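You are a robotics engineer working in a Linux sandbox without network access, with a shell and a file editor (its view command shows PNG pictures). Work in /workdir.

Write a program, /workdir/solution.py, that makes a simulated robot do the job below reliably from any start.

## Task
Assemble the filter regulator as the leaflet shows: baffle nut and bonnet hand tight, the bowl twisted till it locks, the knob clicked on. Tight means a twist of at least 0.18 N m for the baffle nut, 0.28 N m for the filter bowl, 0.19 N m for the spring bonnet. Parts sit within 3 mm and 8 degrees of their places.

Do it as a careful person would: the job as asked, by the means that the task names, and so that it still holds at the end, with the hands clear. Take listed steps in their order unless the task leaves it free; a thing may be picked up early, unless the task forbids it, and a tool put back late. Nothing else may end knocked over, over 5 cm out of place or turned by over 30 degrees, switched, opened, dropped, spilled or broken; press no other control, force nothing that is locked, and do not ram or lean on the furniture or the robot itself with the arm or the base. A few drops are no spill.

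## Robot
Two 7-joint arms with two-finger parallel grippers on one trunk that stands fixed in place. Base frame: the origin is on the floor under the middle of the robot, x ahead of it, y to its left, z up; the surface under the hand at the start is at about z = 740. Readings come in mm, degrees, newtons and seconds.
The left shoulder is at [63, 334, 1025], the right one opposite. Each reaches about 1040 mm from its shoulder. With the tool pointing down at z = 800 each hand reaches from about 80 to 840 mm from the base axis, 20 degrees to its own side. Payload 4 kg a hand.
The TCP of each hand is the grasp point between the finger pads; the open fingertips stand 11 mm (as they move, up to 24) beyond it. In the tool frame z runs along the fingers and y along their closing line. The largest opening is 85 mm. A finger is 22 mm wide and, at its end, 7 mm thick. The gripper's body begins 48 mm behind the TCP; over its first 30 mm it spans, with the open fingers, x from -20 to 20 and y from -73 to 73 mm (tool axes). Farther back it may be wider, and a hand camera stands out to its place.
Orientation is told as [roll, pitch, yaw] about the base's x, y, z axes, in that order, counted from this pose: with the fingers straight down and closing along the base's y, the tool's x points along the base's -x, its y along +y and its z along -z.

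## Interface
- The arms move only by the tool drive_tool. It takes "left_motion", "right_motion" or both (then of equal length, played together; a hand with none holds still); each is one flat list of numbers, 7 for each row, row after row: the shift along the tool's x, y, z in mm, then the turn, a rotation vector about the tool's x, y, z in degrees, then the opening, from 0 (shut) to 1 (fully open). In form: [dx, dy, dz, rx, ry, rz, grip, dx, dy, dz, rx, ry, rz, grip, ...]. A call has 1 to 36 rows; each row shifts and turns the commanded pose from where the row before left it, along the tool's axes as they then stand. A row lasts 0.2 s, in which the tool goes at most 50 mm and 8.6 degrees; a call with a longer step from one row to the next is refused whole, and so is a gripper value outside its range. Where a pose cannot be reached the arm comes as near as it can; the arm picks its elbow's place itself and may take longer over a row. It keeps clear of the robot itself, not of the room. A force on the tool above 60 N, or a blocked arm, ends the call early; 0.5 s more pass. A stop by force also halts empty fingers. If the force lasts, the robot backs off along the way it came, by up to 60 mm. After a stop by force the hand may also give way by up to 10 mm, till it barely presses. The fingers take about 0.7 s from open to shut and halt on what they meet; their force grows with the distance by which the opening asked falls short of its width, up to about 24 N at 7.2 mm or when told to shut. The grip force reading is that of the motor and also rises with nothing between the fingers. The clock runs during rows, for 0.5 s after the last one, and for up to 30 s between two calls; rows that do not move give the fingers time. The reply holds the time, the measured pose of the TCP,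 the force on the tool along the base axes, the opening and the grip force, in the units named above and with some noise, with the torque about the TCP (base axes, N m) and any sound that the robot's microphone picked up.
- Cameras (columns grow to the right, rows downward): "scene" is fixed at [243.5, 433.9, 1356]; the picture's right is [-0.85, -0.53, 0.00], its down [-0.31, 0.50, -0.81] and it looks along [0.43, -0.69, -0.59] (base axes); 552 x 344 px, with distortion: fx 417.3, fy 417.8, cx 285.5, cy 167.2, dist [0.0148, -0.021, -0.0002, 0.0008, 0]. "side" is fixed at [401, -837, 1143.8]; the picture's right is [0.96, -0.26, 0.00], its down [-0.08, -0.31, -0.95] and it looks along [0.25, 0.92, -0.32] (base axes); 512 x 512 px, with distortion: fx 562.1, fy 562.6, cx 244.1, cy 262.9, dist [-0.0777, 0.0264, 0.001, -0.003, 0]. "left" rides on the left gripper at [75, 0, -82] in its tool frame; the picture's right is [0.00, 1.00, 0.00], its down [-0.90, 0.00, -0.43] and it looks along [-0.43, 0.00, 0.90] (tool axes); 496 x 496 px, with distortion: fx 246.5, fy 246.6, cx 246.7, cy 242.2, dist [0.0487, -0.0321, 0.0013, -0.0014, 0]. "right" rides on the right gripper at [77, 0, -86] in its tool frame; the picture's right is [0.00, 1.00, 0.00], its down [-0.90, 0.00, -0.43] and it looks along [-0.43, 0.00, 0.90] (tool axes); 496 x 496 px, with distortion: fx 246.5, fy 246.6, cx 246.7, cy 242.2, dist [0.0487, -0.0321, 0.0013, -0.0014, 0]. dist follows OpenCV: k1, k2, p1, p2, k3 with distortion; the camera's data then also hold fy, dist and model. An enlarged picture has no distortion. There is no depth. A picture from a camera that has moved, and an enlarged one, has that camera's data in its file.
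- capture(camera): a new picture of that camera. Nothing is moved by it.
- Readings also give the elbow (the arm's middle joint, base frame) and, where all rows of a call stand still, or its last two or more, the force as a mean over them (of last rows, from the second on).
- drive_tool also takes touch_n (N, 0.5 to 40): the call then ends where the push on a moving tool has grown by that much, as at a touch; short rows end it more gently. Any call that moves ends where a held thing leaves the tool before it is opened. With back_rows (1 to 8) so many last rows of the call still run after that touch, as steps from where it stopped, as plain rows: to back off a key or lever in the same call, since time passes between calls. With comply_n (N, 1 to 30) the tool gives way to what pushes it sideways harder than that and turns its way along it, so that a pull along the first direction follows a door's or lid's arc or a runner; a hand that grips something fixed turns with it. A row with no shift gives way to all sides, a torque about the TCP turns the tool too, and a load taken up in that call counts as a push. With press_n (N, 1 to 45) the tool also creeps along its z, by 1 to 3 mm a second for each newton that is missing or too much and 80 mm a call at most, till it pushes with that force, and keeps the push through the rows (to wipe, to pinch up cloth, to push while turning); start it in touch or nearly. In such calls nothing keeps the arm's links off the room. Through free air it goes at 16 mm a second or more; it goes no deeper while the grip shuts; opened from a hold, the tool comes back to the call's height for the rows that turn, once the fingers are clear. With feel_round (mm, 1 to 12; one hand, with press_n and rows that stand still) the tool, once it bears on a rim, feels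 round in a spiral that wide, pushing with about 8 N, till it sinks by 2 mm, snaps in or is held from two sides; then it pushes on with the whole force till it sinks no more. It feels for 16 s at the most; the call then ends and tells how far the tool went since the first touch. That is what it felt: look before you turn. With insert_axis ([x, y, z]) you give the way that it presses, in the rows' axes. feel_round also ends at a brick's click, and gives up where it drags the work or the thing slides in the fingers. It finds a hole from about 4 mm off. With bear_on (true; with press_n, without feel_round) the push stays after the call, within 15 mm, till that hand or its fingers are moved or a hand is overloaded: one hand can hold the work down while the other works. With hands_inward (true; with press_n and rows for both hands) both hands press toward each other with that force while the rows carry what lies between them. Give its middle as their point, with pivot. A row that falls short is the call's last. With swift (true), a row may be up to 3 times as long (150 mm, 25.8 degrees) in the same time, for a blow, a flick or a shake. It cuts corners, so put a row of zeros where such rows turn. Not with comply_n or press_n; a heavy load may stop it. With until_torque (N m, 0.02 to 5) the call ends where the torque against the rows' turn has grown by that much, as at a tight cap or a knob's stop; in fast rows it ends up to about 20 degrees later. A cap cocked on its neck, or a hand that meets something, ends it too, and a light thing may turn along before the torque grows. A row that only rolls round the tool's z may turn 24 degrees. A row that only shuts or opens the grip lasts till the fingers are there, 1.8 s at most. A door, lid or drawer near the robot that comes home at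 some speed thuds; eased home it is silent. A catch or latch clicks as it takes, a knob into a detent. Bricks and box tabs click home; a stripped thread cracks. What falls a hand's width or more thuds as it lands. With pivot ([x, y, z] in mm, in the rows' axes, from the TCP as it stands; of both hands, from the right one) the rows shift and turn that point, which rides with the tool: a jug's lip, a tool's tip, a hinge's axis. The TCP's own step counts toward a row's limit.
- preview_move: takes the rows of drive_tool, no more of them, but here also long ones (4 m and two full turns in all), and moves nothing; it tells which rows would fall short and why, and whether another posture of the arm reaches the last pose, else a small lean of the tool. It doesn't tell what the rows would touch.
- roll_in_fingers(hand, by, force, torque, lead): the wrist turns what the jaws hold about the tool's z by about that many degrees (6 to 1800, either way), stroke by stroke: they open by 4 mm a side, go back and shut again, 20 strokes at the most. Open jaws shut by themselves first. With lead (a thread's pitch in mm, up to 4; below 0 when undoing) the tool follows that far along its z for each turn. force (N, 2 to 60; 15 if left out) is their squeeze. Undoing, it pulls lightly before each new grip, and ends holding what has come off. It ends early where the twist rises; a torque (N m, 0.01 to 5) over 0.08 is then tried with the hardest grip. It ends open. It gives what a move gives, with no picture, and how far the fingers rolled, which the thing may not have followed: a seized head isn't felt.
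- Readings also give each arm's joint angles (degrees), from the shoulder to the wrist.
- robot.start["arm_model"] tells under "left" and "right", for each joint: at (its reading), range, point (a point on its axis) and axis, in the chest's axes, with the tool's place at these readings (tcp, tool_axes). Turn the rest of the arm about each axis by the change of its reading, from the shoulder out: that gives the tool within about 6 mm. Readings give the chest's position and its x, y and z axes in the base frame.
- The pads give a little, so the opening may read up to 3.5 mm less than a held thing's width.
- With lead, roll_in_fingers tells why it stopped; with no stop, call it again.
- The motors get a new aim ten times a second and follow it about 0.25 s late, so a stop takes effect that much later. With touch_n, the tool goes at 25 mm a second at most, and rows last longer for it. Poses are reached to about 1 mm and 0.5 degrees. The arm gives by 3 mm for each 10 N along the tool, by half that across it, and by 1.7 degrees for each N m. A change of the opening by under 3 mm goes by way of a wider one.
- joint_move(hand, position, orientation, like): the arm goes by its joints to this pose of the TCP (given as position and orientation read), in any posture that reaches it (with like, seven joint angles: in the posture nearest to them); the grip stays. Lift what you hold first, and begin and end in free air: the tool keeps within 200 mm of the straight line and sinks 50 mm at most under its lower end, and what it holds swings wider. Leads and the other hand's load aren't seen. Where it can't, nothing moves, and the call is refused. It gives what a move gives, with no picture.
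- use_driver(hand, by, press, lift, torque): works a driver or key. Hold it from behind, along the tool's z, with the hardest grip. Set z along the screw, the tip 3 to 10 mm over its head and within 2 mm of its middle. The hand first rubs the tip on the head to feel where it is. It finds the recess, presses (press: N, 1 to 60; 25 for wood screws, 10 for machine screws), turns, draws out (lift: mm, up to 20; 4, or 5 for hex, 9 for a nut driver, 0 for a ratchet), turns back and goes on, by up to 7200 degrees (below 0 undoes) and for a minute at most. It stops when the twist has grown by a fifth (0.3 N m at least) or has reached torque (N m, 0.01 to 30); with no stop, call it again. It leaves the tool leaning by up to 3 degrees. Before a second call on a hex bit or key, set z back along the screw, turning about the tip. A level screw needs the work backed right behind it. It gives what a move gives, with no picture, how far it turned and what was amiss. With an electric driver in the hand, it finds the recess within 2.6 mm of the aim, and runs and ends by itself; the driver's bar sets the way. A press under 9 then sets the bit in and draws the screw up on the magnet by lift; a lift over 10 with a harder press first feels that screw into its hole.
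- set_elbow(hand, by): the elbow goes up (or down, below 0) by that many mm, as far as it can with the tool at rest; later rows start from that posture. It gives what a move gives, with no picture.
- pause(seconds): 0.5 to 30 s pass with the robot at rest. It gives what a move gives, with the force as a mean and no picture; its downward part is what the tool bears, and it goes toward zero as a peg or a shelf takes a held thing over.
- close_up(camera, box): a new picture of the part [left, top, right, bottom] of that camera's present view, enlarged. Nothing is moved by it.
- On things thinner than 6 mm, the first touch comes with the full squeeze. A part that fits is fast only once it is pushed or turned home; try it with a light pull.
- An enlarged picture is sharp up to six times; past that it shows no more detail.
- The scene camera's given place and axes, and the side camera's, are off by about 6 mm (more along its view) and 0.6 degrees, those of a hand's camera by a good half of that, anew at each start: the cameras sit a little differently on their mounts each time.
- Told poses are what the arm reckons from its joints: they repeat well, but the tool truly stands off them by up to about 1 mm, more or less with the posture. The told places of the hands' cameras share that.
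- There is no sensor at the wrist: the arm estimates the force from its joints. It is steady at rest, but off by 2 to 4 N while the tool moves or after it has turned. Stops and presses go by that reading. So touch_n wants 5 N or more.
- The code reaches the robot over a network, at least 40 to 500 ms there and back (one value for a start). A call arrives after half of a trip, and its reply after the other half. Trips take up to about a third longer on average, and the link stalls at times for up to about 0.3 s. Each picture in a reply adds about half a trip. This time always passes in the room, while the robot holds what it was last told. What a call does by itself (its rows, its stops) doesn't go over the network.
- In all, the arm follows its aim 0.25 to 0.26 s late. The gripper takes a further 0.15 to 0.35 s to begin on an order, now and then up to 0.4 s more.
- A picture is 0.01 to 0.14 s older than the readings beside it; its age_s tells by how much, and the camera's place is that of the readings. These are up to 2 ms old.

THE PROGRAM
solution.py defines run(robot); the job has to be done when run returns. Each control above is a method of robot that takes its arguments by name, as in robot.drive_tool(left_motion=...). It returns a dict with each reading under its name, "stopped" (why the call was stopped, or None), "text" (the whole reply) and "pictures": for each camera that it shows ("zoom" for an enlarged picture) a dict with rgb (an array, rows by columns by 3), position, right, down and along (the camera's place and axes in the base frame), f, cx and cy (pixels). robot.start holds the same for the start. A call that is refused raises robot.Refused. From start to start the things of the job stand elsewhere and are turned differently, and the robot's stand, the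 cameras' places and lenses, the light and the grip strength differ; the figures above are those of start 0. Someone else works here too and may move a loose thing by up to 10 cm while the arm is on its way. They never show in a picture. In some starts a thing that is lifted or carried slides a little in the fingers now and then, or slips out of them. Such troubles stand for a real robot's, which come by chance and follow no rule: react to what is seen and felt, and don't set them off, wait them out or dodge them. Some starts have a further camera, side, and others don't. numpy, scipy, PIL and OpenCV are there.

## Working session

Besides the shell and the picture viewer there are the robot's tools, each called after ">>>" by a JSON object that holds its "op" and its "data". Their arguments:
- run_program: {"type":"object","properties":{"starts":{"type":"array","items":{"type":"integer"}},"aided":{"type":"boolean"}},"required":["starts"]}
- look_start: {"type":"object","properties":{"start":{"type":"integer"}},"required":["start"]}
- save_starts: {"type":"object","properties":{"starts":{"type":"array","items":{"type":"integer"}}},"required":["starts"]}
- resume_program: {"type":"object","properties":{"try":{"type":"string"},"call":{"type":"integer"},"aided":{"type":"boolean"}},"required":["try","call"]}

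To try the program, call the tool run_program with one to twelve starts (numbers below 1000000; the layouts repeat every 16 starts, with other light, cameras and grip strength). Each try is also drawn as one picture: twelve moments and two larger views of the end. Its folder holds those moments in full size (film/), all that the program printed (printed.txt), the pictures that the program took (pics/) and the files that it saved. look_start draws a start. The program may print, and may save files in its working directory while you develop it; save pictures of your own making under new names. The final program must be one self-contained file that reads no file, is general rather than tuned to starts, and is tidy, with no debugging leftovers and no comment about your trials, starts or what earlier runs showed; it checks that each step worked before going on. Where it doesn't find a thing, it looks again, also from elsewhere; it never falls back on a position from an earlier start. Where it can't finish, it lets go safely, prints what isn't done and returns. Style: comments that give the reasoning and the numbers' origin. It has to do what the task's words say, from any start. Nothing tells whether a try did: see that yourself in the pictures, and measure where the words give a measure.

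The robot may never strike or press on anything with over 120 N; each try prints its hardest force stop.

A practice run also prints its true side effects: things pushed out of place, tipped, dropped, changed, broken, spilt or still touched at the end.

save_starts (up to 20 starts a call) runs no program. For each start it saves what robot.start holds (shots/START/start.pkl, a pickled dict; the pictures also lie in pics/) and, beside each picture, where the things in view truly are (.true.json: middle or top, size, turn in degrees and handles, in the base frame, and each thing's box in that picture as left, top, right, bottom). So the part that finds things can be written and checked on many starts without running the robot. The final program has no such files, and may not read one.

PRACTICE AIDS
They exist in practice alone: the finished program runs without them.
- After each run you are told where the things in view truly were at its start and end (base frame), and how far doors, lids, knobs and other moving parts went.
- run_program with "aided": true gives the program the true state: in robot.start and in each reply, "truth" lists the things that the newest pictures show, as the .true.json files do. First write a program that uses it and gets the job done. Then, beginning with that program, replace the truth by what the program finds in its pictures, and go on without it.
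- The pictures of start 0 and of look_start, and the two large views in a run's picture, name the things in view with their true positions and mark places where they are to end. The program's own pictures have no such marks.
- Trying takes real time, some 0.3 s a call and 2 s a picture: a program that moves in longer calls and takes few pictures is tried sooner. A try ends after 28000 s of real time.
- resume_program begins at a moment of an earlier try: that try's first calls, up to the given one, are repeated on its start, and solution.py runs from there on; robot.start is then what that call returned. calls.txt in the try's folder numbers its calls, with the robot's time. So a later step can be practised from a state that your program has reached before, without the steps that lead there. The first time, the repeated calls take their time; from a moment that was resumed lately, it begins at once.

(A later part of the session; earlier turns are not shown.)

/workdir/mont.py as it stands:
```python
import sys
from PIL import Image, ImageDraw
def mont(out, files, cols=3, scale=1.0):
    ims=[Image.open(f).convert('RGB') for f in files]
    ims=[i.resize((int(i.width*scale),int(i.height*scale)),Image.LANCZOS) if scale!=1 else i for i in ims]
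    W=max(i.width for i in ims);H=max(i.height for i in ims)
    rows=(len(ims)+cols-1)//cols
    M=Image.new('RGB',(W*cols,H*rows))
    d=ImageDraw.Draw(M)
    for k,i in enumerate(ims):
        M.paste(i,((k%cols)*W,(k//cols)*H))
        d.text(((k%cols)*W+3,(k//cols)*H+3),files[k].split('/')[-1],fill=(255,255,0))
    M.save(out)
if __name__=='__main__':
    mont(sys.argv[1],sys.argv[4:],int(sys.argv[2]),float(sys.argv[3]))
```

>>> {"op": "run_program", "data": {"starts": [112,113,114,115,117,118,121,123,124,125,126,127]}}

```text
start 112: the program ran to its end; ended at 240 s after 276 calls; force stops 0; side effects: none; picture: runs/034_start112/film.png
truly, at the start (base frame, mm): regulator head middle [708.0, -194.0, 783.0], turned 72.0 degrees; swirl ring middle [558.0, -44.0, 746.0], turned -140.0 degrees; filter element middle [725.0, 16.0, 756.0], turned -125.0 degrees; valve poppet middle [644.0, -79.0, 749.0], turned 94.0 degrees; diaphragm middle [602.0, -181.0, 748.0], turned -178.0 degrees; range spring middle [502.0, -199.0, 756.0], turned -37.0 degrees; baffle nut middle [603.0, 73.0, 745.0], turned -170.0 degrees; filter bowl middle [518.0, 106.0, 781.0], turned -92.0 degrees; spring bonnet middle [713.0, -334.0, 765.0], turned -100.0 degrees; setting knob middle [589.0, -251.0, 751.0], turned 164.0 degrees; coil spring middle [538.0, 250.0, 747.0], turned 120.0 degrees; cylinder cap middle [614.0, 216.0, 744.0], turned -55.0 degrees; coil spring middle [542.0, 300.0, 747.0], turned 50.0 degrees; cylinder cap middle [610.0, 288.0, 744.0], turned -90.0 degrees; cylinder cap middle [692.0, 216.0, 744.0], turned 15.0 degrees; coil spring middle [538.0, 350.0, 747.0], turned -20.0 degrees
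truly, at the end (base frame, mm): regulator head middle [708.0, -194.0, 783.0], turned 72.0 degrees; swirl ring middle [558.0, -44.0, 746.0], turned -140.0 degrees; filter element middle [566.0, -114.0, 756.0], turned -105.0 degrees; valve poppet middle [644.0, -79.0, 749.0], turned 94.0 degrees; diaphragm middle [602.0, -181.0, 748.0], turned -178.0 degrees; range spring middle [502.0, -199.0, 756.0], turned -37.0 degrees; baffle nut middle [603.0, 73.0, 745.0], turned -170.0 degrees; filter bowl middle [518.0, 106.0, 781.0], turned -92.0 degrees; spring bonnet middle [713.0, -334.0, 765.0], turned -100.0 degrees; setting knob middle [589.0, -251.0, 751.0], turned 164.0 degrees; coil spring middle [542.0, 400.0, 747.0], turned -90.0 degrees; thin piston middle [542.0, 460.0, 750.0], turned -90.0 degrees; coil spring middle [538.0, 350.0, 747.0], turned -20.0 degrees; coil spring middle [542.0, 300.0, 747.0], turned 50.0 degrees; switching valve middle [545.0, -598.0, 773.0], turned -90.0 degrees; coil spring middle [538.0, 250.0, 747.0], turned 120.0 degrees
Looking again: the right hand fell short of its aim.
Looking again: the right hand fell short of its aim.
Looking again: the right hand fell short of its aim.
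Looking again: the right hand fell short of its aim.
Looking again: the right hand fell short of its aim.
Looking again: the right hand fell short of its aim.
Looking again: the right hand fell short of its aim.
Looking again: the right hand fell short of its aim.
Looking again: the right hand fell short of its aim.
Looking again: the right hand fell short of its aim.
Looking again: the right hand fell short of its aim.
Looking again: the right hand fell short of its aim.
Looking again: the right hand fell short of its aim.
Looking again: the right hand fell short of its aim.
Looking again: the right hand fell short of its aim.
Not done: swirl ring, filter element, baffle nut, filter bowl, valve poppet, diaphragm, range spring, spring bonnet, setting knob.

start 113: the program ran to its end; ended at 1318 s after 585 calls; force stops 0; side effects: none; picture: runs/034_start113/film.png
truly, at the start (base frame, mm): regulator head middle [657.0, 36.0, 783.0], turned -21.0 degrees; swirl ring middle [504.0, -64.0, 746.0], turned 33.0 degrees; filter element middle [701.0, 228.0, 756.0], turned -69.0 degrees; valve poppet middle [611.0, -50.0, 749.0], turned 146.0 degrees; diaphragm middle [725.0, -212.0, 748.0], turned 7.0 degrees; range spring middle [614.0, -88.0, 756.0], turned -46.0 degrees; baffle nut middle [516.0, 47.0, 745.0], turned -130.0 degrees; filter bowl middle [562.0, 235.0, 781.0], turned 126.0 degrees; spring bonnet middle [712.0, -86.0, 765.0], turned 149.0 degrees; setting knob middle [636.0, -247.0, 751.0], turned 136.0 degrees; cylinder cap middle [614.0, 316.0, 744.0], turned -55.0 degrees; coil spring middle [538.0, 350.0, 747.0], turned 120.0 degrees; cylinder cap middle [692.0, 316.0, 744.0], turned 15.0 degrees; coil spring middle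 [542.0, 400.0, 747.0], turned 50.0 degrees; cylinder cap middle [610.0, 388.0, 744.0], turned -90.0 degrees; cylinder cap middle [688.0, 388.0, 744.0], turned -20.0 degrees
truly, at the end (base frame, mm): regulator head middle [610.0, 71.0, 783.0], turned -113.0 degrees; swirl ring middle [626.0, 108.0, 782.0], turned 35.0 degrees; filter element middle [626.0, 108.0, 801.0], turned -69.0 degrees; valve poppet middle [595.0, 34.0, 767.0], turned -158.0 degrees; diaphragm middle [594.0, 35.0, 784.0], turned 16.0 degrees; range spring middle [595.0, 35.0, 796.0], turned -37.0 degrees; baffle nut middle [626.0, 108.0, 822.0], turned -158.0 degrees; filter bowl middle [626.0, 108.0, 817.0], turned 32.0 degrees; spring bonnet middle [595.0, 35.0, 802.0], turned -32.0 degrees; setting knob middle [595.0, 35.0, 827.0], turned 136.0 degrees; coil spring middle [538.0, 450.0, 747.0], turned -20.0 degrees; switching valve middle [545.0, -498.0, 773.0], turned -90.0 degrees; coil spring middle [542.0, 400.0, 747.0], turned 50.0 degrees; coil spring middle [538.0, 350.0, 747.0], turned 120.0 degrees; coil spring middle [542.0, 500.0, 747.0], turned -90.0 degrees; switching valve middle [545.0, -562.0, 773.0], turned -90.0 degrees
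Looking again: the left hand fell short of its aim.
While backing off, the left hand fell short of its aim.
The baffle nut is tight: 0.53 N m measured, 0.18 asked.
Looking again: the filter bowl is not where it was.
The filter bowl is tight: 0.57 N m measured, 0.28 asked.
The spring bonnet is tight: 0.34 N m measured, 0.19 asked.
The filter regulator is assembled.

start 114: the program ran to its end; ended at 3376 s after 1692 calls; force stops 0; side effects: none; picture: runs/034_start114/film.png
truly, at the start (base frame, mm): regulator head middle [606.0, 1.0, 783.0], turned -37.0 degrees; swirl ring middle [531.0, 192.0, 746.0], turned 70.0 degrees; filter element middle [522.0, 127.0, 756.0], turned -79.0 degrees; valve poppet middle [754.0, 155.0, 749.0], turned -89.0 degrees; diaphragm middle [753.0, -152.0, 748.0], turned 104.0 degrees; range spring middle [701.0, -134.0, 756.0], turned 104.0 degrees; baffle nut middle [647.0, 141.0, 745.0], turned -123.0 degrees; filter bowl middle [617.0, 222.0, 781.0], turned 172.0 degrees; spring bonnet middle [630.0, -196.0, 765.0], turned -52.0 degrees; setting knob middle [757.0, 62.0, 751.0], turned -133.0 degrees; switching valve middle [545.0, -448.0, 773.0], turned -90.0 degrees; switching valve middle [633.0, -448.0, 773.0], turned -90.0 degrees; switching valve middle [545.0, -512.0, 773.0], turned -90.0 degrees; switching valve middle [633.0, -512.0, 773.0], turned -90.0 degrees; blanking plate middle [730.0, -480.0, 749.0], turned -90.0 degrees; seal plate middle [520.0, -606.0, 752.0], turned -90.0 degrees
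truly, at the end (base frame, mm): regulator head middle [562.0, 0.0, 783.0], turned -90.0 degrees; swirl ring middle [561.0, 40.0, 782.0], turned 74.0 degrees; filter element middle [562.0, 39.0, 801.0], turned -79.0 degrees; valve poppet middle [563.0, -38.0, 781.0], turned -61.0 degrees; diaphragm middle [753.0, -152.0, 748.0], turned 104.0 degrees; range spring middle [701.0, -134.0, 756.0], turned 104.0 degrees; baffle nut middle [562.0, 40.0, 822.0], turned -131.0 degrees; filter bowl middle [562.0, 40.0, 817.0], turned 82.0 degrees; spring bonnet middle [630.0, -196.0, 765.0], turned -52.0 degrees; setting knob middle [757.0, 62.0, 751.0], turned -133.0 degrees; switching valve middle [545.0, -448.0, 773.0], turned -90.0 degrees; coil spring middle [538.0, 400.0, 747.0], turned 120.0 degrees; coil spring middle [542.0, 450.0, 747.0], turned 50.0 degrees; switching valve middle [545.0, -512.0, 773.0], turned -90.0 degrees; cylinder cap middle [610.0, 438.0, 744.0], turned -90.0 degrees; switching valve middle [633.0, -448.0, 773.0], turned -90.0 degrees
The baffle nut is tight: 0.34 N m measured, 0.18 asked.
The filter bowl is tight: 0.70 N m measured, 0.28 asked.
Looking again: the valve poppet does not show in its place on the head.
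Looking again: the valve poppet does not show in its place on the head.
Looking again: the valve poppet does not show in its place on the head.
Looking again: the valve poppet does not show in its place on the head.
Looking again: the valve poppet does not show in its place on the head.
Looking again: the valve poppet does not show in its place on the head.
Looking again: the valve poppet does not show in its place on the head.
Looking again: the valve poppet does not show in its place on the head.
Looking again: the valve poppet does not show in its place on the head.
Looking again: the valve poppet does not show in its place on the head.
Looking again: the valve poppet does not show in its place on the head.
Looking again: the valve poppet does not show in its place on the head.
Looking again: the valve poppet does not show in its place on the head.
Looking again: the valve poppet does not show in its place on the head.
Looking again: the valve poppet does not show in its place on the head.
Not done: valve poppet, diaphragm, range spring, spring bonnet, setting knob.

start 115: the program ran to its end; ended at 2052 s after 1690 calls; force stops 0; side effects: none; picture: runs/034_start115/film.png
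truly, at the start (base frame, mm): regulator head middle [687.0, -7.0, 783.0], turned -64.0 degrees; swirl ring middle [579.0, 70.0, 746.0], turned 40.0 degrees; filter element middle [586.0, -47.0, 756.0], turned 31.0 degrees; valve poppet middle [527.0, -79.0, 749.0], turned -175.0 degrees; diaphragm middle [668.0, 129.0, 748.0], turned 103.0 degrees; range spring middle [779.0, -263.0, 756.0], turned 159.0 degrees; baffle nut middle [792.0, -105.0, 745.0], turned -121.0 degrees; filter bowl middle [650.0, 246.0, 781.0], turned 172.0 degrees; spring bonnet middle [568.0, -178.0, 765.0], turned -63.0 degrees; setting knob middle [654.0, -228.0, 751.0], turned -111.0 degrees; coil spring middle [588.0, 350.0, 747.0], turned 120.0 degrees; cylinder cap middle [664.0, 316.0, 744.0], turned -55.0 degrees; coil spring middle [592.0, 400.0, 747.0], turned 50.0 degrees; cylinder cap middle [660.0, 388.0, 744.0], turned -90.0 degrees; cylinder cap middle [742.0, 316.0, 744.0], turned 15.0 degrees; coil spring middle [588.0, 450.0, 747.0], turned -20.0 degrees
truly, at the end (base frame, mm): regulator head middle [659.0, -10.0, 783.0], turned -90.0 degrees; swirl ring middle [659.0, 29.0, 782.0], turned 35.0 degrees; filter element middle [660.0, 30.0, 801.0], turned 30.0 degrees; valve poppet middle [663.0, -53.0, 778.0], turned 141.0 degrees; diaphragm middle [668.0, 129.0, 748.0], turned 103.0 degrees; range spring middle [779.0, -263.0, 756.0], turned 159.0 degrees; baffle nut middle [660.0, 30.0, 822.0], turned -150.0 degrees; filter bowl middle [660.0, 30.0, 817.0], turned 81.0 degrees; spring bonnet middle [568.0, -178.0, 765.0], turned -63.0 degrees; setting knob middle [654.0, -228.0, 751.0], turned -111.0 degrees; coil spring middle [588.0, 450.0, 747.0], turned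 -20.0 degrees; coil spring middle [592.0, 400.0, 747.0], turned 50.0 degrees; switching valve middle [595.0, -498.0, 773.0], turned -90.0 degrees; coil spring middle [588.0, 350.0, 747.0], turned 120.0 degrees; coil spring middle [592.0, 500.0, 747.0], turned -90.0 degrees; switching valve middle [595.0, -562.0, 773.0], turned -90.0 degrees
The baffle nut is tight: 0.48 N m measured, 0.18 asked.
The filter bowl is tight: 0.67 N m measured, 0.28 asked.
Looking again: the valve poppet does not show in its place on the head.
Looking again: the valve poppet does not show in its place on the head.
Looking again: the valve poppet does not show in its place on the head.
Looking again: the valve poppet does not show in its place on the head.
Looking again: the valve poppet does not show in its place on the head.
Looking again: the valve poppet does not show in its place on the head.
Looking again: the valve poppet does not show in its place on the head.
Looking again: the valve poppet does not show in its place on the head.
Looking again: the valve poppet does not show in its place on the head.
Looking again: the valve poppet does not show in its place on the head.
Looking again: the valve poppet does not show in its place on the head.
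Looking again: the valve poppet does not show in its place on the head.
Looking again: the valve poppet does not show in its place on the head.
Looking again: the valve poppet does not show in its place on the head.
Looking again: the valve poppet does not show in its place on the head.
Not done: valve poppet, diaphragm, range spring, spring bonnet, setting knob.

start 117: the program ran to its end; ended at 1068 s after 546 calls; force stops 0; side effects: none; picture: runs/034_start117/film.png
truly, at the start (base frame, mm): regulator head middle [657.0, 9.0, 783.0], turned -87.0 degrees; swirl ring middle [609.0, 138.0, 746.0], turned 47.0 degrees; filter element middle [622.0, 254.0, 756.0], turned -154.0 degrees; valve poppet middle [759.0, 92.0, 749.0], turned 70.0 degrees; diaphragm middle [547.0, 43.0, 748.0], turned -104.0 degrees; range spring middle [514.0, -133.0, 756.0], turned -36.0 degrees; baffle nut middle [725.0, 266.0, 745.0], turned -46.0 degrees; filter bowl middle [531.0, 174.0, 781.0], turned -157.0 degrees; spring bonnet middle [665.0, -174.0, 765.0], turned 7.0 degrees; setting knob middle [538.0, -24.0, 751.0], turned -17.0 degrees; coil spring middle [538.0, 400.0, 747.0], turned 120.0 degrees; cylinder cap middle [614.0, 366.0, 744.0], turned -55.0 degrees; coil spring middle [542.0, 450.0, 747.0], turned 50.0 degrees; switching valve middle [545.0, -448.0, 773.0], turned -90.0 degrees; cylinder cap middle [610.0, 438.0, 744.0], turned -90.0 degrees; coil spring middle [538.0, 500.0, 747.0], turned -20.0 degrees
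truly, at the end (base frame, mm): regulator head middle [658.0, 9.0, 783.0], turned -87.0 degrees; swirl ring middle [656.0, 49.0, 782.0], turned 45.0 degrees; filter element middle [656.0, 49.0, 801.0], turned -153.0 degrees; valve poppet middle [660.0, -31.0, 767.0], turned 32.0 degrees; diaphragm middle [661.0, -31.0, 784.0], turned -134.0 degrees; range spring middle [661.0, -31.0, 796.0], turned -65.0 degrees; baffle nut middle [656.0, 49.0, 822.0], turned -73.0 degrees; filter bowl middle [656.0, 49.0, 817.0], turned 113.0 degrees; spring bonnet middle [661.0, -31.0, 802.0], turned -164.0 degrees; setting knob middle [661.0, -31.0, 827.0], turned -17.0 degrees; switching valve middle [545.0, -448.0, 773.0], turned -90.0 degrees; coil spring middle [538.0, 400.0, 747.0], turned 120.0 degrees; coil spring middle [542.0, 450.0, 747.0], turned 50.0 degrees; switching valve middle [545.0, -512.0, 773.0], turned -90.0 degrees; coil spring middle [538.0, 500.0, 747.0], turned -20.0 degrees; cylinder cap middle [610.0, 438.0, 744.0], turned -90.0 degrees
The baffle nut is tight: 0.38 N m measured, 0.18 asked.
The filter bowl is tight: 0.45 N m measured, 0.28 asked.
The spring bonnet is tight: 0.36 N m measured, 0.19 asked.
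The filter regulator is assembled.

start 118: the program ran to its end; ended at 1154 s after 568 calls; force stops 0; side effects: none; picture: runs/034_start118/film.png
truly, at the start (base frame, mm): regulator head middle [699.0, -22.0, 783.0], turned 74.0 degrees; swirl ring middle [513.0, 72.0, 746.0], turned -125.0 degrees; filter element middle [682.0, -206.0, 756.0], turned -5.0 degrees; valve poppet middle [764.0, -183.0, 749.0], turned -142.0 degrees; diaphragm middle [589.0, 25.0, 748.0], turned 172.0 degrees; range spring middle [561.0, -40.0, 756.0], turned -17.0 degrees; baffle nut middle [707.0, 152.0, 745.0], turned -163.0 degrees; filter bowl middle [555.0, 222.0, 781.0], turned 51.0 degrees; spring bonnet middle [493.0, -100.0, 765.0], turned 104.0 degrees; setting knob middle [604.0, -225.0, 751.0], turned 114.0 degrees; coil spring middle [538.0, 350.0, 747.0], turned 120.0 degrees; cylinder cap middle [614.0, 316.0, 744.0], turned -55.0 degrees; coil spring middle [542.0, 400.0, 747.0], turned 50.0 degrees; cylinder cap middle [692.0, 316.0, 744.0], turned 15.0 degrees; cylinder cap middle [610.0, 388.0, 744.0], turned -90.0 degrees; switching valve middle [545.0, -498.0, 773.0], turned -90.0 degrees
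truly, at the end (base frame, mm): regulator head middle [651.0, -41.0, 783.0], turned -90.0 degrees; swirl ring middle [652.0, -1.0, 782.0], turned -107.0 degrees; filter element middle [651.0, 0.0, 801.0], turned -5.0 degrees; valve poppet middle [651.0, -81.0, 767.0], turned 177.0 degrees; diaphragm middle [651.0, -81.0, 784.0], turned 24.0 degrees; range spring middle [651.0, -81.0, 796.0], turned -57.0 degrees; baffle nut middle [651.0, -1.0, 822.0], turned 176.0 degrees; filter bowl middle [651.0, -1.0, 817.0], turned -39.0 degrees; spring bonnet middle [651.0, -81.0, 802.0], turned -77.0 degrees; setting knob middle [651.0, -81.0, 827.0], turned 114.0 degrees; coil spring middle [538.0, 450.0, 747.0], turned -20.0 degrees; coil spring middle [542.0, 400.0, 747.0], turned 50.0 degrees; switching valve middle [545.0, -498.0, 773.0], turned -90.0 degrees; coil spring middle [538.0, 350.0, 747.0], turned 120.0 degrees; coil spring middle [542.0, 500.0, 747.0], turned -90.0 degrees; switching valve middle [545.0, -562.0, 773.0], turned -90.0 degrees
Looking again: the swirl ring is not where it was.
The baffle nut is tight: 0.40 N m measured, 0.18 asked.
The filter bowl is tight: 0.53 N m measured, 0.28 asked.
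Looking again: the diaphragm slipped out of the fingers.
Looking again: the diaphragm does not show in its place on the head.
The spring bonnet is tight: 0.40 N m measured, 0.19 asked.
The filter regulator is assembled.

start 121: the program ran to its end; ended at 1084 s after 535 calls; force stops 0; side effects: none; picture: runs/034_start121/film.png
truly, at the start (base frame, mm): regulator head middle [729.0, -105.0, 783.0], turned -101.0 degrees; swirl ring middle [623.0, -151.0, 746.0], turned 37.0 degrees; filter element middle [574.0, -86.0, 756.0], turned 123.0 degrees; valve poppet middle [602.0, 106.0, 749.0], turned 146.0 degrees; diaphragm middle [548.0, -9.0, 748.0], turned 147.0 degrees; range spring middle [686.0, 55.0, 756.0], turned -129.0 degrees; baffle nut middle [550.0, 68.0, 745.0], turned 72.0 degrees; filter bowl middle [532.0, -186.0, 781.0], turned -19.0 degrees; spring bonnet middle [568.0, -323.0, 765.0], turned 96.0 degrees; setting knob middle [691.0, -279.0, 751.0], turned -131.0 degrees; coil spring middle [538.0, 250.0, 747.0], turned 120.0 degrees; cylinder cap middle [614.0, 216.0, 744.0], turned -55.0 degrees; coil spring middle [542.0, 300.0, 747.0], turned 50.0 degrees; cylinder cap middle [610.0, 288.0, 744.0], turned -90.0 degrees; coil spring middle [538.0, 350.0, 747.0], turned -20.0 degrees; cylinder cap middle [692.0, 216.0, 744.0], turned 15.0 degrees
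truly, at the end (base frame, mm): regulator head middle [654.0, -19.0, 783.0], turned 111.0 degrees; swirl ring middle [669.0, -56.0, 782.0], turned 35.0 degrees; filter element middle [669.0, -57.0, 801.0], turned 123.0 degrees; valve poppet middle [641.0, 18.0, 767.0], turned 130.0 degrees; diaphragm middle [641.0, 19.0, 784.0], turned 127.0 degrees; range spring middle [640.0, 18.0, 796.0], turned -145.0 degrees; baffle nut middle [668.0, -56.0, 822.0], turned 48.0 degrees; filter bowl middle [668.0, -56.0, 817.0], turned -109.0 degrees; spring bonnet middle [640.0, 19.0, 802.0], turned -84.0 degrees; setting knob middle [640.0, 19.0, 827.0], turned -131.0 degrees; coil spring middle [542.0, 400.0, 747.0], turned -90.0 degrees; thin piston middle [542.0, 460.0, 750.0], turned -90.0 degrees; coil spring middle [538.0, 350.0, 747.0], turned -20.0 degrees; coil spring middle [542.0, 300.0, 747.0], turned 50.0 degrees; switching valve middle [545.0, -598.0, 773.0], turned -90.0 degrees; coil spring middle [538.0, 250.0, 747.0], turned 120.0 degrees
The baffle nut is tight: 0.40 N m measured, 0.18 asked.
The filter bowl is tight: 0.82 N m measured, 0.28 asked.
The spring bonnet is tight: 0.50 N m measured, 0.19 asked.
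The filter regulator is assembled.

start 123: the program ran to its end; ended at 1257 s after 591 calls; force stops 0; side effects: none; picture: runs/034_start123/film.png
truly, at the start (base frame, mm): regulator head middle [707.0, 32.0, 783.0], turned -119.0 degrees; swirl ring middle [738.0, 180.0, 746.0], turned 73.0 degrees; filter element middle [567.0, 228.0, 756.0], turned -153.0 degrees; valve poppet middle [758.0, -109.0, 749.0], turned -143.0 degrees; diaphragm middle [558.0, 7.0, 748.0], turned -156.0 degrees; range spring middle [569.0, 76.0, 756.0], turned -155.0 degrees; baffle nut middle [655.0, 210.0, 745.0], turned 54.0 degrees; filter bowl middle [590.0, -157.0, 781.0], turned -58.0 degrees; spring bonnet middle [631.0, -246.0, 765.0], turned 130.0 degrees; setting knob middle [742.0, -164.0, 751.0], turned 77.0 degrees; coil spring middle [588.0, 350.0, 747.0], turned 120.0 degrees; cylinder cap middle [664.0, 316.0, 744.0], turned -55.0 degrees; coil spring middle [592.0, 400.0, 747.0], turned 50.0 degrees; cylinder cap middle [660.0, 388.0, 744.0], turned -90.0 degrees; coil spring middle [588.0, 450.0, 747.0], turned -20.0 degrees; cylinder cap middle [742.0, 316.0, 744.0], turned 15.0 degrees
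truly, at the end (base frame, mm): regulator head middle [657.0, 21.0, 783.0], turned -90.0 degrees; swirl ring middle [657.0, 60.0, 782.0], turned 71.0 degrees; filter element middle [657.0, 61.0, 801.0], turned -152.0 degrees; valve poppet middle [657.0, -19.0, 767.0], turned 170.0 degrees; diaphragm middle [657.0, -20.0, 784.0], turned -118.0 degrees; range spring middle [658.0, -20.0, 796.0], turned -116.0 degrees; baffle nut middle [657.0, 61.0, 822.0], turned 25.0 degrees; filter bowl middle [657.0, 61.0, 817.0], turned -148.0 degrees; spring bonnet middle [657.0, -19.0, 802.0], turned -51.0 degrees; setting knob middle [657.0, -19.0, 827.0], turned 77.0 degrees; coil spring middle [588.0, 450.0, 747.0], turned -20.0 degrees; coil spring middle [592.0, 400.0, 747.0], turned 50.0 degrees; switching valve middle [595.0, -498.0, 773.0], turned -90.0 degrees; coil spring middle [588.0, 350.0, 747.0], turned 120.0 degrees; coil spring middle [592.0, 500.0, 747.0], turned -90.0 degrees; switching valve middle [595.0, -562.0, 773.0], turned -90.0 degrees
The baffle nut is tight: 0.36 N m measured, 0.18 asked.
The filter bowl is tight: 0.63 N m measured, 0.28 asked.
The spring bonnet is tight: 0.29 N m measured, 0.19 asked.
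The filter regulator is assembled.

start 124: the program ran to its end; ended at 2144 s after 1139 calls; force stops 0; side effects: none; picture: runs/034_start124/film.png
truly, at the start (base frame, mm): regulator head middle [709.0, -74.0, 783.0], turned 5.0 degrees; swirl ring middle [581.0, 83.0, 746.0], turned 32.0 degrees; filter element middle [679.0, 165.0, 756.0], turned -172.0 degrees; valve poppet middle [654.0, 70.0, 749.0], turned -30.0 degrees; diaphragm middle [799.0, -163.0, 748.0], turned -94.0 degrees; range spring middle [632.0, -276.0, 756.0], turned -168.0 degrees; baffle nut middle [734.0, 188.0, 745.0], turned -145.0 degrees; filter bowl middle [546.0, -135.0, 781.0], turned 70.0 degrees; spring bonnet middle [693.0, -172.0, 765.0], turned -25.0 degrees; setting knob middle [737.0, 104.0, 751.0], turned -69.0 degrees; coil spring middle [588.0, 300.0, 747.0], turned 120.0 degrees; coil spring middle [592.0, 350.0, 747.0], turned 50.0 degrees; cylinder cap middle [664.0, 266.0, 744.0], turned -55.0 degrees
truly, at the end (base frame, mm): regulator head middle [588.0, -66.0, 783.0], turned 105.0 degrees; swirl ring middle [598.0, -105.0, 782.0], turned 36.0 degrees; filter element middle [598.0, -105.0, 801.0], turned 174.0 degrees; valve poppet middle [580.0, -30.0, 778.0], turned -115.0 degrees; diaphragm middle [590.0, 74.0, 748.0], turned 46.0 degrees; range spring middle [632.0, -276.0, 756.0], turned -168.0 degrees; baffle nut middle [598.0, -105.0, 822.0], turned -180.0 degrees; filter bowl middle [598.0, -105.0, 817.0], turned -35.0 degrees; spring bonnet middle [693.0, -172.0, 765.0], turned -25.0 degrees; setting knob middle [737.0, 104.0, 751.0], turned -69.0 degrees; coil spring middle [588.0, 400.0, 747.0], turned -20.0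 degrees; coil spring middle [592.0, 450.0, 747.0], turned -90.0 degrees; coil spring middle [592.0, 350.0, 747.0], turned 50.0 degrees; thin piston middle [592.0, 510.0, 750.0], turned -90.0 degrees; switching valve middle [595.0, -548.0, 773.0], turned -90.0 degrees; coil spring middle [588.0, 300.0, 747.0], turned 120.0 degrees
The baffle nut is tight: 0.45 N m measured, 0.18 asked.
The filter bowl is tight: 0.53 N m measured, 0.28 asked.
Looking again: the valve poppet does not show in its place on the head.
Looking again: the valve poppet does not show in its place on the head.
Looking again: the valve poppet does not show in its place on the head.
Looking again: the diaphragm does not go on.
Looking again: the diaphragm does not go on.
Looking again: the diaphragm does not go on.
Looking again: the diaphragm does not show where the fingers should hold it.
Looking again: the diaphragm does not show where the fingers should hold it.
Looking again: the diaphragm does not show where the fingers should hold it.
Looking again: the diaphragm does not go on.
Looking again: the diaphragm does not show where the fingers should hold it.
Looking again: the diaphragm does not go on.
Looking again: the diaphragm does not go on.
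Looking again: the diaphragm does not show where the fingers should hold it.
Looking again: the diaphragm does not go on.
Not done: diaphragm, range spring, spring bonnet, setting knob.

start 125: the program ran to its end; ended at 2082 s after 1636 calls; force stops 0; side effects: none; picture: runs/034_start125/film.png
truly, at the start (base frame, mm): regulator head middle [719.0, -16.0, 783.0], turned 9.0 degrees; swirl ring middle [714.0, 93.0, 746.0], turned 122.0 degrees; filter element middle [699.0, 299.0, 756.0], turned -54.0 degrees; valve poppet middle [558.0, 281.0, 749.0], turned 153.0 degrees; diaphragm middle [582.0, -125.0, 748.0], turned -82.0 degrees; range spring middle [599.0, 72.0, 756.0], turned 162.0 degrees; baffle nut middle [685.0, 237.0, 745.0], turned 70.0 degrees; filter bowl middle [764.0, 190.0, 781.0], turned -52.0 degrees; spring bonnet middle [755.0, -162.0, 765.0], turned 164.0 degrees; setting knob middle [602.0, 124.0, 751.0], turned -12.0 degrees; coil spring middle [588.0, 400.0, 747.0], turned 120.0 degrees; coil spring middle [592.0, 450.0, 747.0], turned 50.0 degrees; cylinder cap middle [664.0, 366.0, 744.0], turned -55.0 degrees; switching valve middle [595.0, -448.0, 773.0], turned -90.0 degrees; cylinder cap middle [660.0, 438.0, 744.0], turned -90.0 degrees; coil spring middle [588.0, 500.0, 747.0], turned -20.0 degrees
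truly, at the end (base frame, mm): regulator head middle [633.0, -12.0, 783.0], turned -110.0 degrees; swirl ring middle [647.0, 25.0, 782.0], turned 121.0 degrees; filter element middle [647.0, 25.0, 801.0], turned -54.0 degrees; valve poppet middle [622.0, -47.0, 780.0], turned 140.0 degrees; diaphragm middle [582.0, -125.0, 748.0], turned -82.0 degrees; range spring middle [599.0, 72.0, 756.0], turned 162.0 degrees; baffle nut middle [647.0, 26.0, 822.0], turned 44.0 degrees; filter bowl middle [647.0, 26.0, 817.0], turned -142.0 degrees; spring bonnet middle [755.0, -162.0, 765.0], turned 164.0 degrees; setting knob middle [602.0, 124.0, 751.0], turned -12.0 degrees; switching valve middle [595.0, -448.0, 773.0], turned -90.0 degrees; coil spring middle [588.0, 400.0, 747.0], turned 120.0 degrees; coil spring middle [592.0, 450.0, 747.0], turned 50.0 degrees; switching valve middle [595.0, -512.0, 773.0], turned -90.0 degrees; coil spring middle [588.0, 500.0, 747.0], turned -20.0 degrees; coil spring middle [592.0, 550.0, 747.0], turned -90.0 degrees
The baffle nut is tight: 0.47 N m measured, 0.18 asked.
The filter bowl is tight: 0.73 N m measured, 0.28 asked.
Looking again: the valve poppet is not where it was.
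Looking again: the valve poppet does not show in its place on the head.
Looking again: the valve poppet does not show in its place on the head.
Looking again: the valve poppet does not show in its place on the head.
Looking again: the valve poppet does not show in its place on the head.
Looking again: the valve poppet does not show in its place on the head.
Looking again: the valve poppet does not show in its place on the head.
Looking again: the valve poppet does not show in its place on the head.
Looking again: the valve poppet does not show in its place on the head.
Looking again: the valve poppet does not show in its place on the head.
Looking again: the valve poppet does not show in its place on the head.
Looking again: the valve poppet does not show in its place on the head.
Looking again: the valve poppet does not show in its place on the head.
Looking again: the valve poppet does not show in its place on the head.
Looking again: the valve poppet does not show in its place on the head.
Not done: valve poppet, diaphragm, range spring, spring bonnet, setting knob.

start 126: the program ran to its end; ended at 976 s after 502 calls; force stops 0; side effects: none; picture: runs/034_start126/film.png
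truly, at the start (base frame, mm): regulator head middle [680.0, 19.0, 783.0], turned -91.0 degrees; swirl ring middle [521.0, 95.0, 746.0], turned 40.0 degrees; filter element middle [602.0, 58.0, 756.0], turned 108.0 degrees; valve poppet middle [659.0, -141.0, 749.0], turned -152.0 degrees; diaphragm middle [539.0, -238.0, 748.0], turned -13.0 degrees; range spring middle [506.0, 3.0, 756.0], turned -117.0 degrees; baffle nut middle [582.0, -57.0, 745.0], turned 165.0 degrees; filter bowl middle [599.0, 118.0, 781.0], turned 88.0 degrees; spring bonnet middle [687.0, -219.0, 765.0], turned -176.0 degrees; setting knob middle [518.0, -97.0, 751.0], turned 98.0 degrees; coil spring middle [538.0, 350.0, 747.0], turned 120.0 degrees; cylinder cap middle [614.0, 316.0, 744.0], turned -55.0 degrees; coil spring middle [542.0, 400.0, 747.0], turned 50.0 degrees; cylinder cap middle [610.0, 388.0, 744.0], turned -90.0 degrees
truly, at the end (base frame, mm): regulator head middle [658.0, 1.0, 783.0], turned -101.0 degrees; swirl ring middle [665.0, 40.0, 782.0], turned 34.0 degrees; filter element middle [665.0, 41.0, 801.0], turned -12.0 degrees; valve poppet middle [651.0, -38.0, 767.0], turned 163.0 degrees; diaphragm middle [650.0, -38.0, 784.0], turned -63.0 degrees; range spring middle [650.0, -38.0, 796.0], turned -168.0 degrees; baffle nut middle [665.0, 41.0, 822.0], turned 135.0 degrees; filter bowl middle [665.0, 41.0, 817.0], turned 0.0 degrees; spring bonnet middle [651.0, -38.0, 802.0], turned 3.0 degrees; setting knob middle [651.0, -38.0, 827.0], turned 98.0 degrees; coil spring middle [538.0, 450.0, 747.0], turned -20.0 degrees; coil spring middle [542.0, 400.0, 747.0], turned 50.0 degrees; switching valve middle [545.0, -498.0, 773.0], turned -90.0 degrees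; coil spring middle [538.0, 350.0, 747.0], turned 120.0 degrees; coil spring middle [542.0, 500.0, 747.0], turned -90.0 degrees; switching valve middle [545.0, -562.0, 773.0], turned -90.0 degrees
The baffle nut is tight: 0.45 N m measured, 0.18 asked.
The filter bowl is tight: 0.71 N m measured, 0.28 asked.
The spring bonnet is tight: 0.25 N m measured, 0.19 asked.
The filter regulator is assembled.

start 127: the program ran to its end; ended at 1515 s after 680 calls; force stops 0; side effects: none; picture: runs/034_start127/film.png
truly, at the start (base frame, mm): regulator head middle [723.0, -138.0, 783.0], turned -89.0 degrees; swirl ring middle [606.0, -287.0, 746.0], turned -4.0 degrees; filter element middle [594.0, 141.0, 756.0], turned -117.0 degrees; valve poppet middle [628.0, -161.0, 749.0], turned -74.0 degrees; diaphragm middle [596.0, -225.0, 748.0], turned -103.0 degrees; range spring middle [652.0, -7.0, 756.0], turned 75.0 degrees; baffle nut middle [584.0, 53.0, 745.0], turned 96.0 degrees; filter bowl middle [655.0, 67.0, 781.0], turned 34.0 degrees; spring bonnet middle [720.0, -304.0, 765.0], turned 11.0 degrees; setting knob middle [786.0, -88.0, 751.0], turned -88.0 degrees; coil spring middle [588.0, 250.0, 747.0], turned 120.0 degrees; cylinder cap middle [664.0, 216.0, 744.0], turned -55.0 degrees; coil spring middle [592.0, 300.0, 747.0], turned 50.0 degrees; cylinder cap middle [660.0, 288.0, 744.0], turned -90.0 degrees; cylinder cap middle [742.0, 216.0, 744.0], turned 15.0 degrees; coil spring middle [588.0, 350.0, 747.0], turned -20.0 degrees
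truly, at the end (base frame, mm): regulator head middle [552.0, -79.0, 783.0], turned -90.0 degrees; swirl ring middle [552.0, -40.0, 782.0], turned 0.0 degrees; filter element middle [552.0, -39.0, 801.0], turned -118.0 degrees; valve poppet middle [552.0, -119.0, 767.0], turned -110.0 degrees; diaphragm middle [552.0, -119.0, 784.0], turned -143.0 degrees; range spring middle [553.0, -119.0, 796.0], turned 17.0 degrees; baffle nut middle [552.0, -39.0, 822.0], turned 74.0 degrees; filter bowl middle [552.0, -39.0, 817.0], turned -57.0 degrees; spring bonnet middle [552.0, -119.0, 802.0], turned -170.0 degrees; setting knob middle [552.0, -119.0, 827.0], turned -89.0 degrees; coil spring middle [592.0, 400.0, 747.0], turned -90.0 degrees; thin piston middle [592.0, 460.0, 750.0], turned -90.0 degrees; coil spring middle [588.0, 350.0, 747.0], turned -20.0 degrees; coil spring middle [592.0, 300.0, 747.0], turned 50.0 degrees; switching valve middle [595.0, -598.0, 773.0], turned -90.0 degrees; coil spring middle [588.0, 250.0, 747.0], turned 120.0 degrees
The baffle nut is tight: 0.47 N m measured, 0.18 asked.
The filter bowl is tight: 0.63 N m measured, 0.28 asked.
Looking again: the range spring is not where it was.
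Looking again: joint_move was refused: it found no way there; nothing moved.
The spring bonnet is tight: 0.39 N m measured, 0.19 asked.
The filter regulator is assembled.
```

```bash
cd /workdir; for s in 114 115 124 125; do echo == $s; awk '/# set on valve poppet/{p=1;n=0;o=""} p{o=o"\n"$0} p&&/does not show in its place/{print o; exit}' runs/034_start$s/calls.log | cut -c1-135 | sed -E 's/ T -?[0-9.]+//; s/ j -?[0-9]+//' | tail -n +6; done
```

```text
== 114
   # fit 129 valve poppet [714.3, 154.3, -0.0] d [0.7, 1.2, -0.0] q 0.62
323 801.2  left: 2 [714.6 153.5 797.2] yaw -0.1 F [-2.1 2.1 -0.2] w 18.0 
324 803.4  left: 6 touch_n: 8 [714.1 154.4 773.2] yaw -0.1 F [0.3 -1.6 2.2] w 18.0 
325 805.6  left: 2 [714.3 154.3 773.6] yaw -0.1 F [-0.3 -1.7 2.1] w 6.1 g 38 
326 807.2  left: 3 [714.5 154.2 785.8] yaw -0.1 F [1.0 -1.5 -0.5] w 6.1 g 39 
327 813.0  left: 24 [561.2 -39.6 829.2] yaw 39.8 F [0.6 -0.9 0.4] w 6.1 g 39 
   # fit 130 valve poppet [562.7, -40.7, 55.6] d [1.0, -1.1, -0.0] tilt [-0.5, 0.4] q 0.17
   # fit 131 valve poppet [565.0, -36.4, 48.1] d [3.2, 3.2, -5.5] tilt [0.7, 0.6] q 0.42
   # fit 132 head [561.7, -0.3, 0.0] d [0.7, -0.6, -0.0] yaw -90.3 q 0.63
   # error [-3.09, -3.81, -7.04]
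329 815.6  left: 2 [559.1 -42.0 822.3] yaw 39.8 F [0.9 -0.6 -0.5] w 6.1 g 40 
   # error [-0.99, -1.41, -1.64]
330 817.0  left: 2 [557.9 -42.6 820.2] yaw 39.8 F [1.2 -0.7 0.3] w 6.1 g 39 
   # error [0.21, -0.81, -1.04]
331 818.4  left: 2 [558.6 -43.5 819.1] yaw 39.8 F [2.0 -0.2 1.3] w 6.1 g 39 
   # error [-0.49, 0.09, -8.94]
332 820.8  left: 7 touch_n: 6 [558.8 -43.1 810.4] yaw 39.8 F [-0.2 -0.4 -0.4] w 6.1 g 39 
   # foot at 29.26 
333 822.6  left: 2 [558.8 -43.2 810.5] yaw 39.8 F [-0.2 -0.3 -0.5] w 9.9 
334 824.4  left: 4 [559.0 -43.6 835.3] yaw 39.8 F [-0.3 -1.5 -2.9] w 9.9 
335 826.2  left: 2 [559.0 -43.6 835.0] yaw 39.8 F [-0.6 -1.4 -2.6] w 27.9 
   # fit 133 head [561.9, -0.2, 0.0] d [0.3, 0.2, 0.0] yaw -90.3 q 0.63
   # fit 134 valve poppet [564.9, -41.5, 18.1] d [3.2, -1.4, 0.0] q 0.02
   # inspect [1.97, -2.41, 21.15]
   # MISHAP the valve poppet does not show in its place on the head
== 115
   # fit 135 valve poppet [526.7, -79.1, 0.0] d [0.1, -0.6, -0.0] q 0.6
336 650.2  right: 2 [526.5 -78.8 798.1] yaw 0.0 F [0.1 -0.1 0.8] w 18.0 
337 652.0  right: 6 touch_n: 8 [526.6 -79.5 773.5] yaw 0.0 F [0.4 0.0 -1.8] w 18.0 
338 653.4  right: 2 [526.6 -79.5 773.5] yaw 0.0 F [-0.2 0.1 -1.5] w 5.6 g 37 
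339 654.5  right: 3 [526.4 -79.2 786.2] yaw 0.0 F [-1.3 0.6 -1.3] w 5.6 g 37 
340 657.9  right: 14 [659.0 -49.9 829.0] yaw -39.8 F [-1.6 -2.2 -0.4] w 5.6 g 38 
   # fit 136 valve poppet [659.3, -48.7, 55.8] d [0.7, 1.0, -0.0] tilt [-0.5, 0.9] q 0.18
   # fit 137 valve poppet [661.4, -52.0, 50.1] d [2.8, -2.3, -3.8] tilt [-0.3, 0.9] q 0.35
   # fit 138 head [658.8, -9.6, 0.1] d [-0.6, 0.3, 0.0] yaw -90.5 q 0.65
   # error [-3.53, 2.75, -8.59]
342 659.5  right: 2 [656.9 -47.7 821.3] yaw -39.8 F [-0.5 -2.2 -1.0] w 5.6 g 38 
   # error [-1.43, 0.55, -2.39]
343 660.5  right: 2 [656.0 -48.2 817.9] yaw -39.8 F [-2.2 -1.4 0.2] w 5.6 g 37 
   # error [-0.53, 1.05, -0.49]
344 661.5  right: 2 [655.6 -47.2 817.8] yaw -39.8 F [-1.4 -1.6 -0.9] w 5.6 g 36 
   # error [-0.14, 0.05, -9.39]
345 663.6  right: 8 touch_n: 6 [655.7 -47.2 809.9] yaw -39.8 F [0.8 0.3 2.5] w 5.6 g 37 
   # error [-0.24, 0.05, -1.49]
346 664.6  right: 2 touch_n: 6 [655.7 -47.2 809.9] yaw -39.8 F [-0.3 -0.7 3.6] w 5.6 g 37 
   # foot at 30.62 
347 666.1  right: 2 [656.1 -47.7 807.1] yaw -39.8 F [1.5 -1.3 1.3] w 9.9 
348 667.4  right: 4 [655.3 -46.8 831.1] yaw -39.8 F [-0.4 -0.1 -1.2] w 9.9 
349 668.8  right: 2 [655.4 -46.8 831.0] yaw -39.8 F [0.2 -0.2 -1.0] w 27.9 
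   # fit 139 head [658.8, -9.8, 0.2] d [-0.0, -0.1, 0.1] yaw -90.5 q 0.59
   # fit 140 valve poppet [656.9, -52.8, 18.2] d [-1.5, -3.0, -0.0] q 0.24
   # inspect [-2.22, -2.41, 19.66]
   # MISHAP the valve poppet does not show in its place on the head
== 124
   # fit 123 valve poppet [653.9, 70.1, -0.0] d [0.3, 0.9, -0.0] q 0.67
312 628.3  left: 2 [653.5 70.0 798.1] yaw -0.1 F [-0.7 -1.7 0.1] w 18.2 
313 630.1  left: 6 touch_n: 8 [654.0 69.6 774.2] yaw -0.1 F [0.1 1.7 1.2] w 18.2 
314 631.7  left: 2 [654.0 69.5 774.3] yaw -0.1 F [0.3 1.7 1.2] w 6.1 g 23 
315 632.8  left: 3 [653.5 69.5 786.7] yaw -0.1 F [0.2 2.2 0.0] w 6.1 g 23 
316 636.0  left: 13 [558.8 -7.6 830.2] yaw -10.0 F [0.4 1.4 0.3] w 6.1 g 22 
   # fit 124 valve poppet [558.5, -6.3, 56.6] d [-0.1, 1.4, -0.0] q 0.17
   # fit 125 valve poppet [562.3, -9.2, 50.9] d [3.6, -1.4, -3.7] tilt [0.9, -0.1] q 0.39
   # fit 126 head [578.3, -42.4, 0.1] d [-0.6, -0.4, 0.0] yaw 119.8 q 0.52
   # error [-4.02, 1.33, -0.25]
318 637.6  left: 2 [555.3 -6.2 830.4] yaw -10.0 F [0.9 1.5 0.0] w 6.1 g 23 
   # error [-0.52, -0.08, -7.45]
319 638.8  left: 3 touch_n: 6 [554.7 -6.2 822.5] yaw -10.0 F [-0.3 -0.4 0.2] w 6.1 g 23 
   # fit 127 valve poppet [558.4, -7.0, 42.9] d [0.1, 0.6, -0.0] q 0.32
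   # fit 128 valve poppet [560.0, -7.9, 40.1] d [1.6, -0.3, -0.8] tilt [1.8, 0.1] q 0.34
   # fit 129 head [578.4, -42.3, 0.1] d [0.1, 0.1, 0.0] yaw 119.8 q 0.58
   # error [0.08, -0.58, -1.53]
321 640.4  left: 2 [554.9 -6.3 821.3] yaw -10.0 F [0.1 -1.2 0.8] w 6.1 g 23 
   # error [-0.11, -0.48, -1.83]
322 641.4  left: 2 [554.8 -6.3 819.5] yaw -10.0 F [0.4 -0.5 1.0] w 6.1 g 23 
   # error [-0.01, -0.48, -1.53]
323 642.3  left: 2 [555.1 -7.3 818.1] yaw -10.0 F [-0.1 -0.7 0.8] w 6.1 g 22 
   # error [-0.31, 0.5, -9.13]
324 644.5  left: 8 touch_n: 6 [555.3 -7.0 810.1] yaw -10.0 F [0.4 0.2 2.1] w 6.1 g 23 
   # error [-0.51, 0.2, -1.13]
325 645.5  left: 2 touch_n: 6 [555.3 -7.0 810.1] yaw -10.0 F [-0.5 0.2 4.2] w 6.1 g 23 
   # foot at 30.14 
326 647.5  left: 2 [555.2 -6.9 810.0] yaw -10.0 F [-0.2 -0.4 -0.2] w 9.9 
327 648.8  left: 4 [555.0 -6.7 831.9] yaw -10.0 F [-0.7 0.6 -0.9] w 9.9 
328 650.2  left: 2 [554.0 -6.8 831.8] yaw -10.0 F [-0.8 0.3 -0.3] w 28.1 
   # fit 130 head [578.4, -42.3, 0.1] d [0.0, -0.0, 0.0] yaw 119.8 q 0.62
   # fit 131 valve poppet [558.7, -8.5, 18.0] d [0.2, -0.9, 0.0] q 0.18
   # inspect [-0.15, -0.78, 18.58]
   # MISHAP the valve poppet does not show in its place on the head
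== 125
   # fit 168 valve poppet [548.6, 215.8, -0.0] d [1.1, 1.1, -0.0] q 0.64
376 726.5  left: 2 [549.3 216.2 797.3] yaw 39.9 F [-0.9 -0.8 0.1] w 17.6 
377 728.3  left: 6 touch_n: 8 [549.0 216.1 774.0] yaw 39.9 F [-0.8 0.0 -0.6] w 17.6 
378 729.6  left: 2 [548.9 216.1 773.9] yaw 39.9 F [-0.8 0.0 -0.6] w 5.6 g 28 
379 730.8  left: 3 [549.0 215.9 786.3] yaw 39.9 F [-0.8 0.9 -0.9] w 5.6 g 28 
380 736.4  left: 25 [621.1 -48.9 829.4] yaw 39.9 F [0.5 1.2 -0.4] w 5.6 g 28 
   # fit 169 valve poppet [622.3, -50.3, 55.6] d [0.5, -1.7, -0.0] q 0.18
   # fit 170 valve poppet [624.1, -47.2, 50.3] d [2.3, 1.3, -3.3] tilt [-0.3, 0.7] q 0.4
   # fit 171 head [634.9, -10.7, 0.2] d [1.4, 0.5, 0.0] yaw -109.9 q 0.52
   # error [-1.89, -0.43, -0.02]
382 738.0  left: 2 [619.2 -49.3 830.1] yaw 39.9 F [0.4 1.1 -0.7] w 5.6 g 28 
   # error [-0.03, 0.03, -7.72]
383 739.2  left: 3 touch_n: 6 [619.4 -49.4 821.9] yaw 39.9 F [0.5 -0.3 1.1] w 5.6 g 29 
   # fit 172 valve poppet [622.1, -48.2, 42.7] d [0.0, 0.0, 0.0] tilt [-0.6, 0.7] q 0.46
   # fit 173 valve poppet [622.2, -48.0, 42.2] d [0.2, 0.2, 1.6] tilt [-0.2, 0.7] q 0.46
   # fit 174 head [634.7, -11.0, 0.3] d [-0.2, -0.3, 0.0] yaw -109.9 q 0.6
   # error [-0.49, -0.17, -1.49]
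385 740.7  left: 2 [619.1 -49.2 820.5] yaw 39.9 F [0.9 -2.0 0.6] w 5.6 g 28 
   # error [-0.14, -0.42, -1.59]
386 741.7  left: 2 [618.5 -49.4 818.6] yaw 39.9 F [-0.4 -0.2 1.1] w 5.6 g 29 
   # error [0.46, -0.22, -1.19]
387 742.7  left: 2 [618.7 -49.3 817.6] yaw 39.9 F [-0.1 -0.3 1.1] w 5.6 g 28 
   # error [0.26, -0.31, -9.19]
388 744.8  left: 8 touch_n: 6 [619.1 -49.6 810.1] yaw 39.9 F [-1.2 -0.5 1.5] w 5.6 g 28 
   # error [-0.18, 0.04, -1.69]
389 746.0  left: 3 touch_n: 6 [619.2 -49.6 810.1] yaw 39.9 F [-1.0 1.4 4.1] w 5.6 g 29 
   # foot at 30.9 
390 747.9  left: 2 [619.1 -49.6 810.1] yaw 39.9 F [-0.3 0.5 -0.4] w 10.1 
391 749.2  left: 4 [618.8 -49.6 830.6] yaw 39.9 F [0.8 1.5 0.2] w 10.1 
392 750.6  left: 2 [618.8 -49.6 830.7] yaw 40.4 F [-0.2 0.8 -0.1] w 28.1 
   # fit 175 head [634.8, -10.9, 0.3] d [0.1, 0.1, 0.0] yaw -109.9 q 0.65
   # fit 176 valve poppet [620.1, -48.1, 18.2] d [-1.1, 0.4, -0.0] q 0.22
   # inspect [-0.68, 0.75, 16.89]
   # MISHAP the valve poppet does not show in its place on the head
```

```bash
cd /workdir/runs; python3 ../mont.py /tmp/m.png 4 0.62 034_start114/f130.jpg 034_start115/f136.jpg 034_start124/f124.jpg 034_start125/f169.jpg 034_start114/f131.jpg 034_start115/f137.jpg 034_start124/f125.jpg 034_start125/f170.jpg 034_start114/f134.jpg 034_start115/f140.jpg 034_start124/f131.jpg 034_start125/f176.jpg; python3 -c "
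from PIL import Image; print(Image.open('/tmp/m.png').size)"
```

```text
(1228, 921)
```

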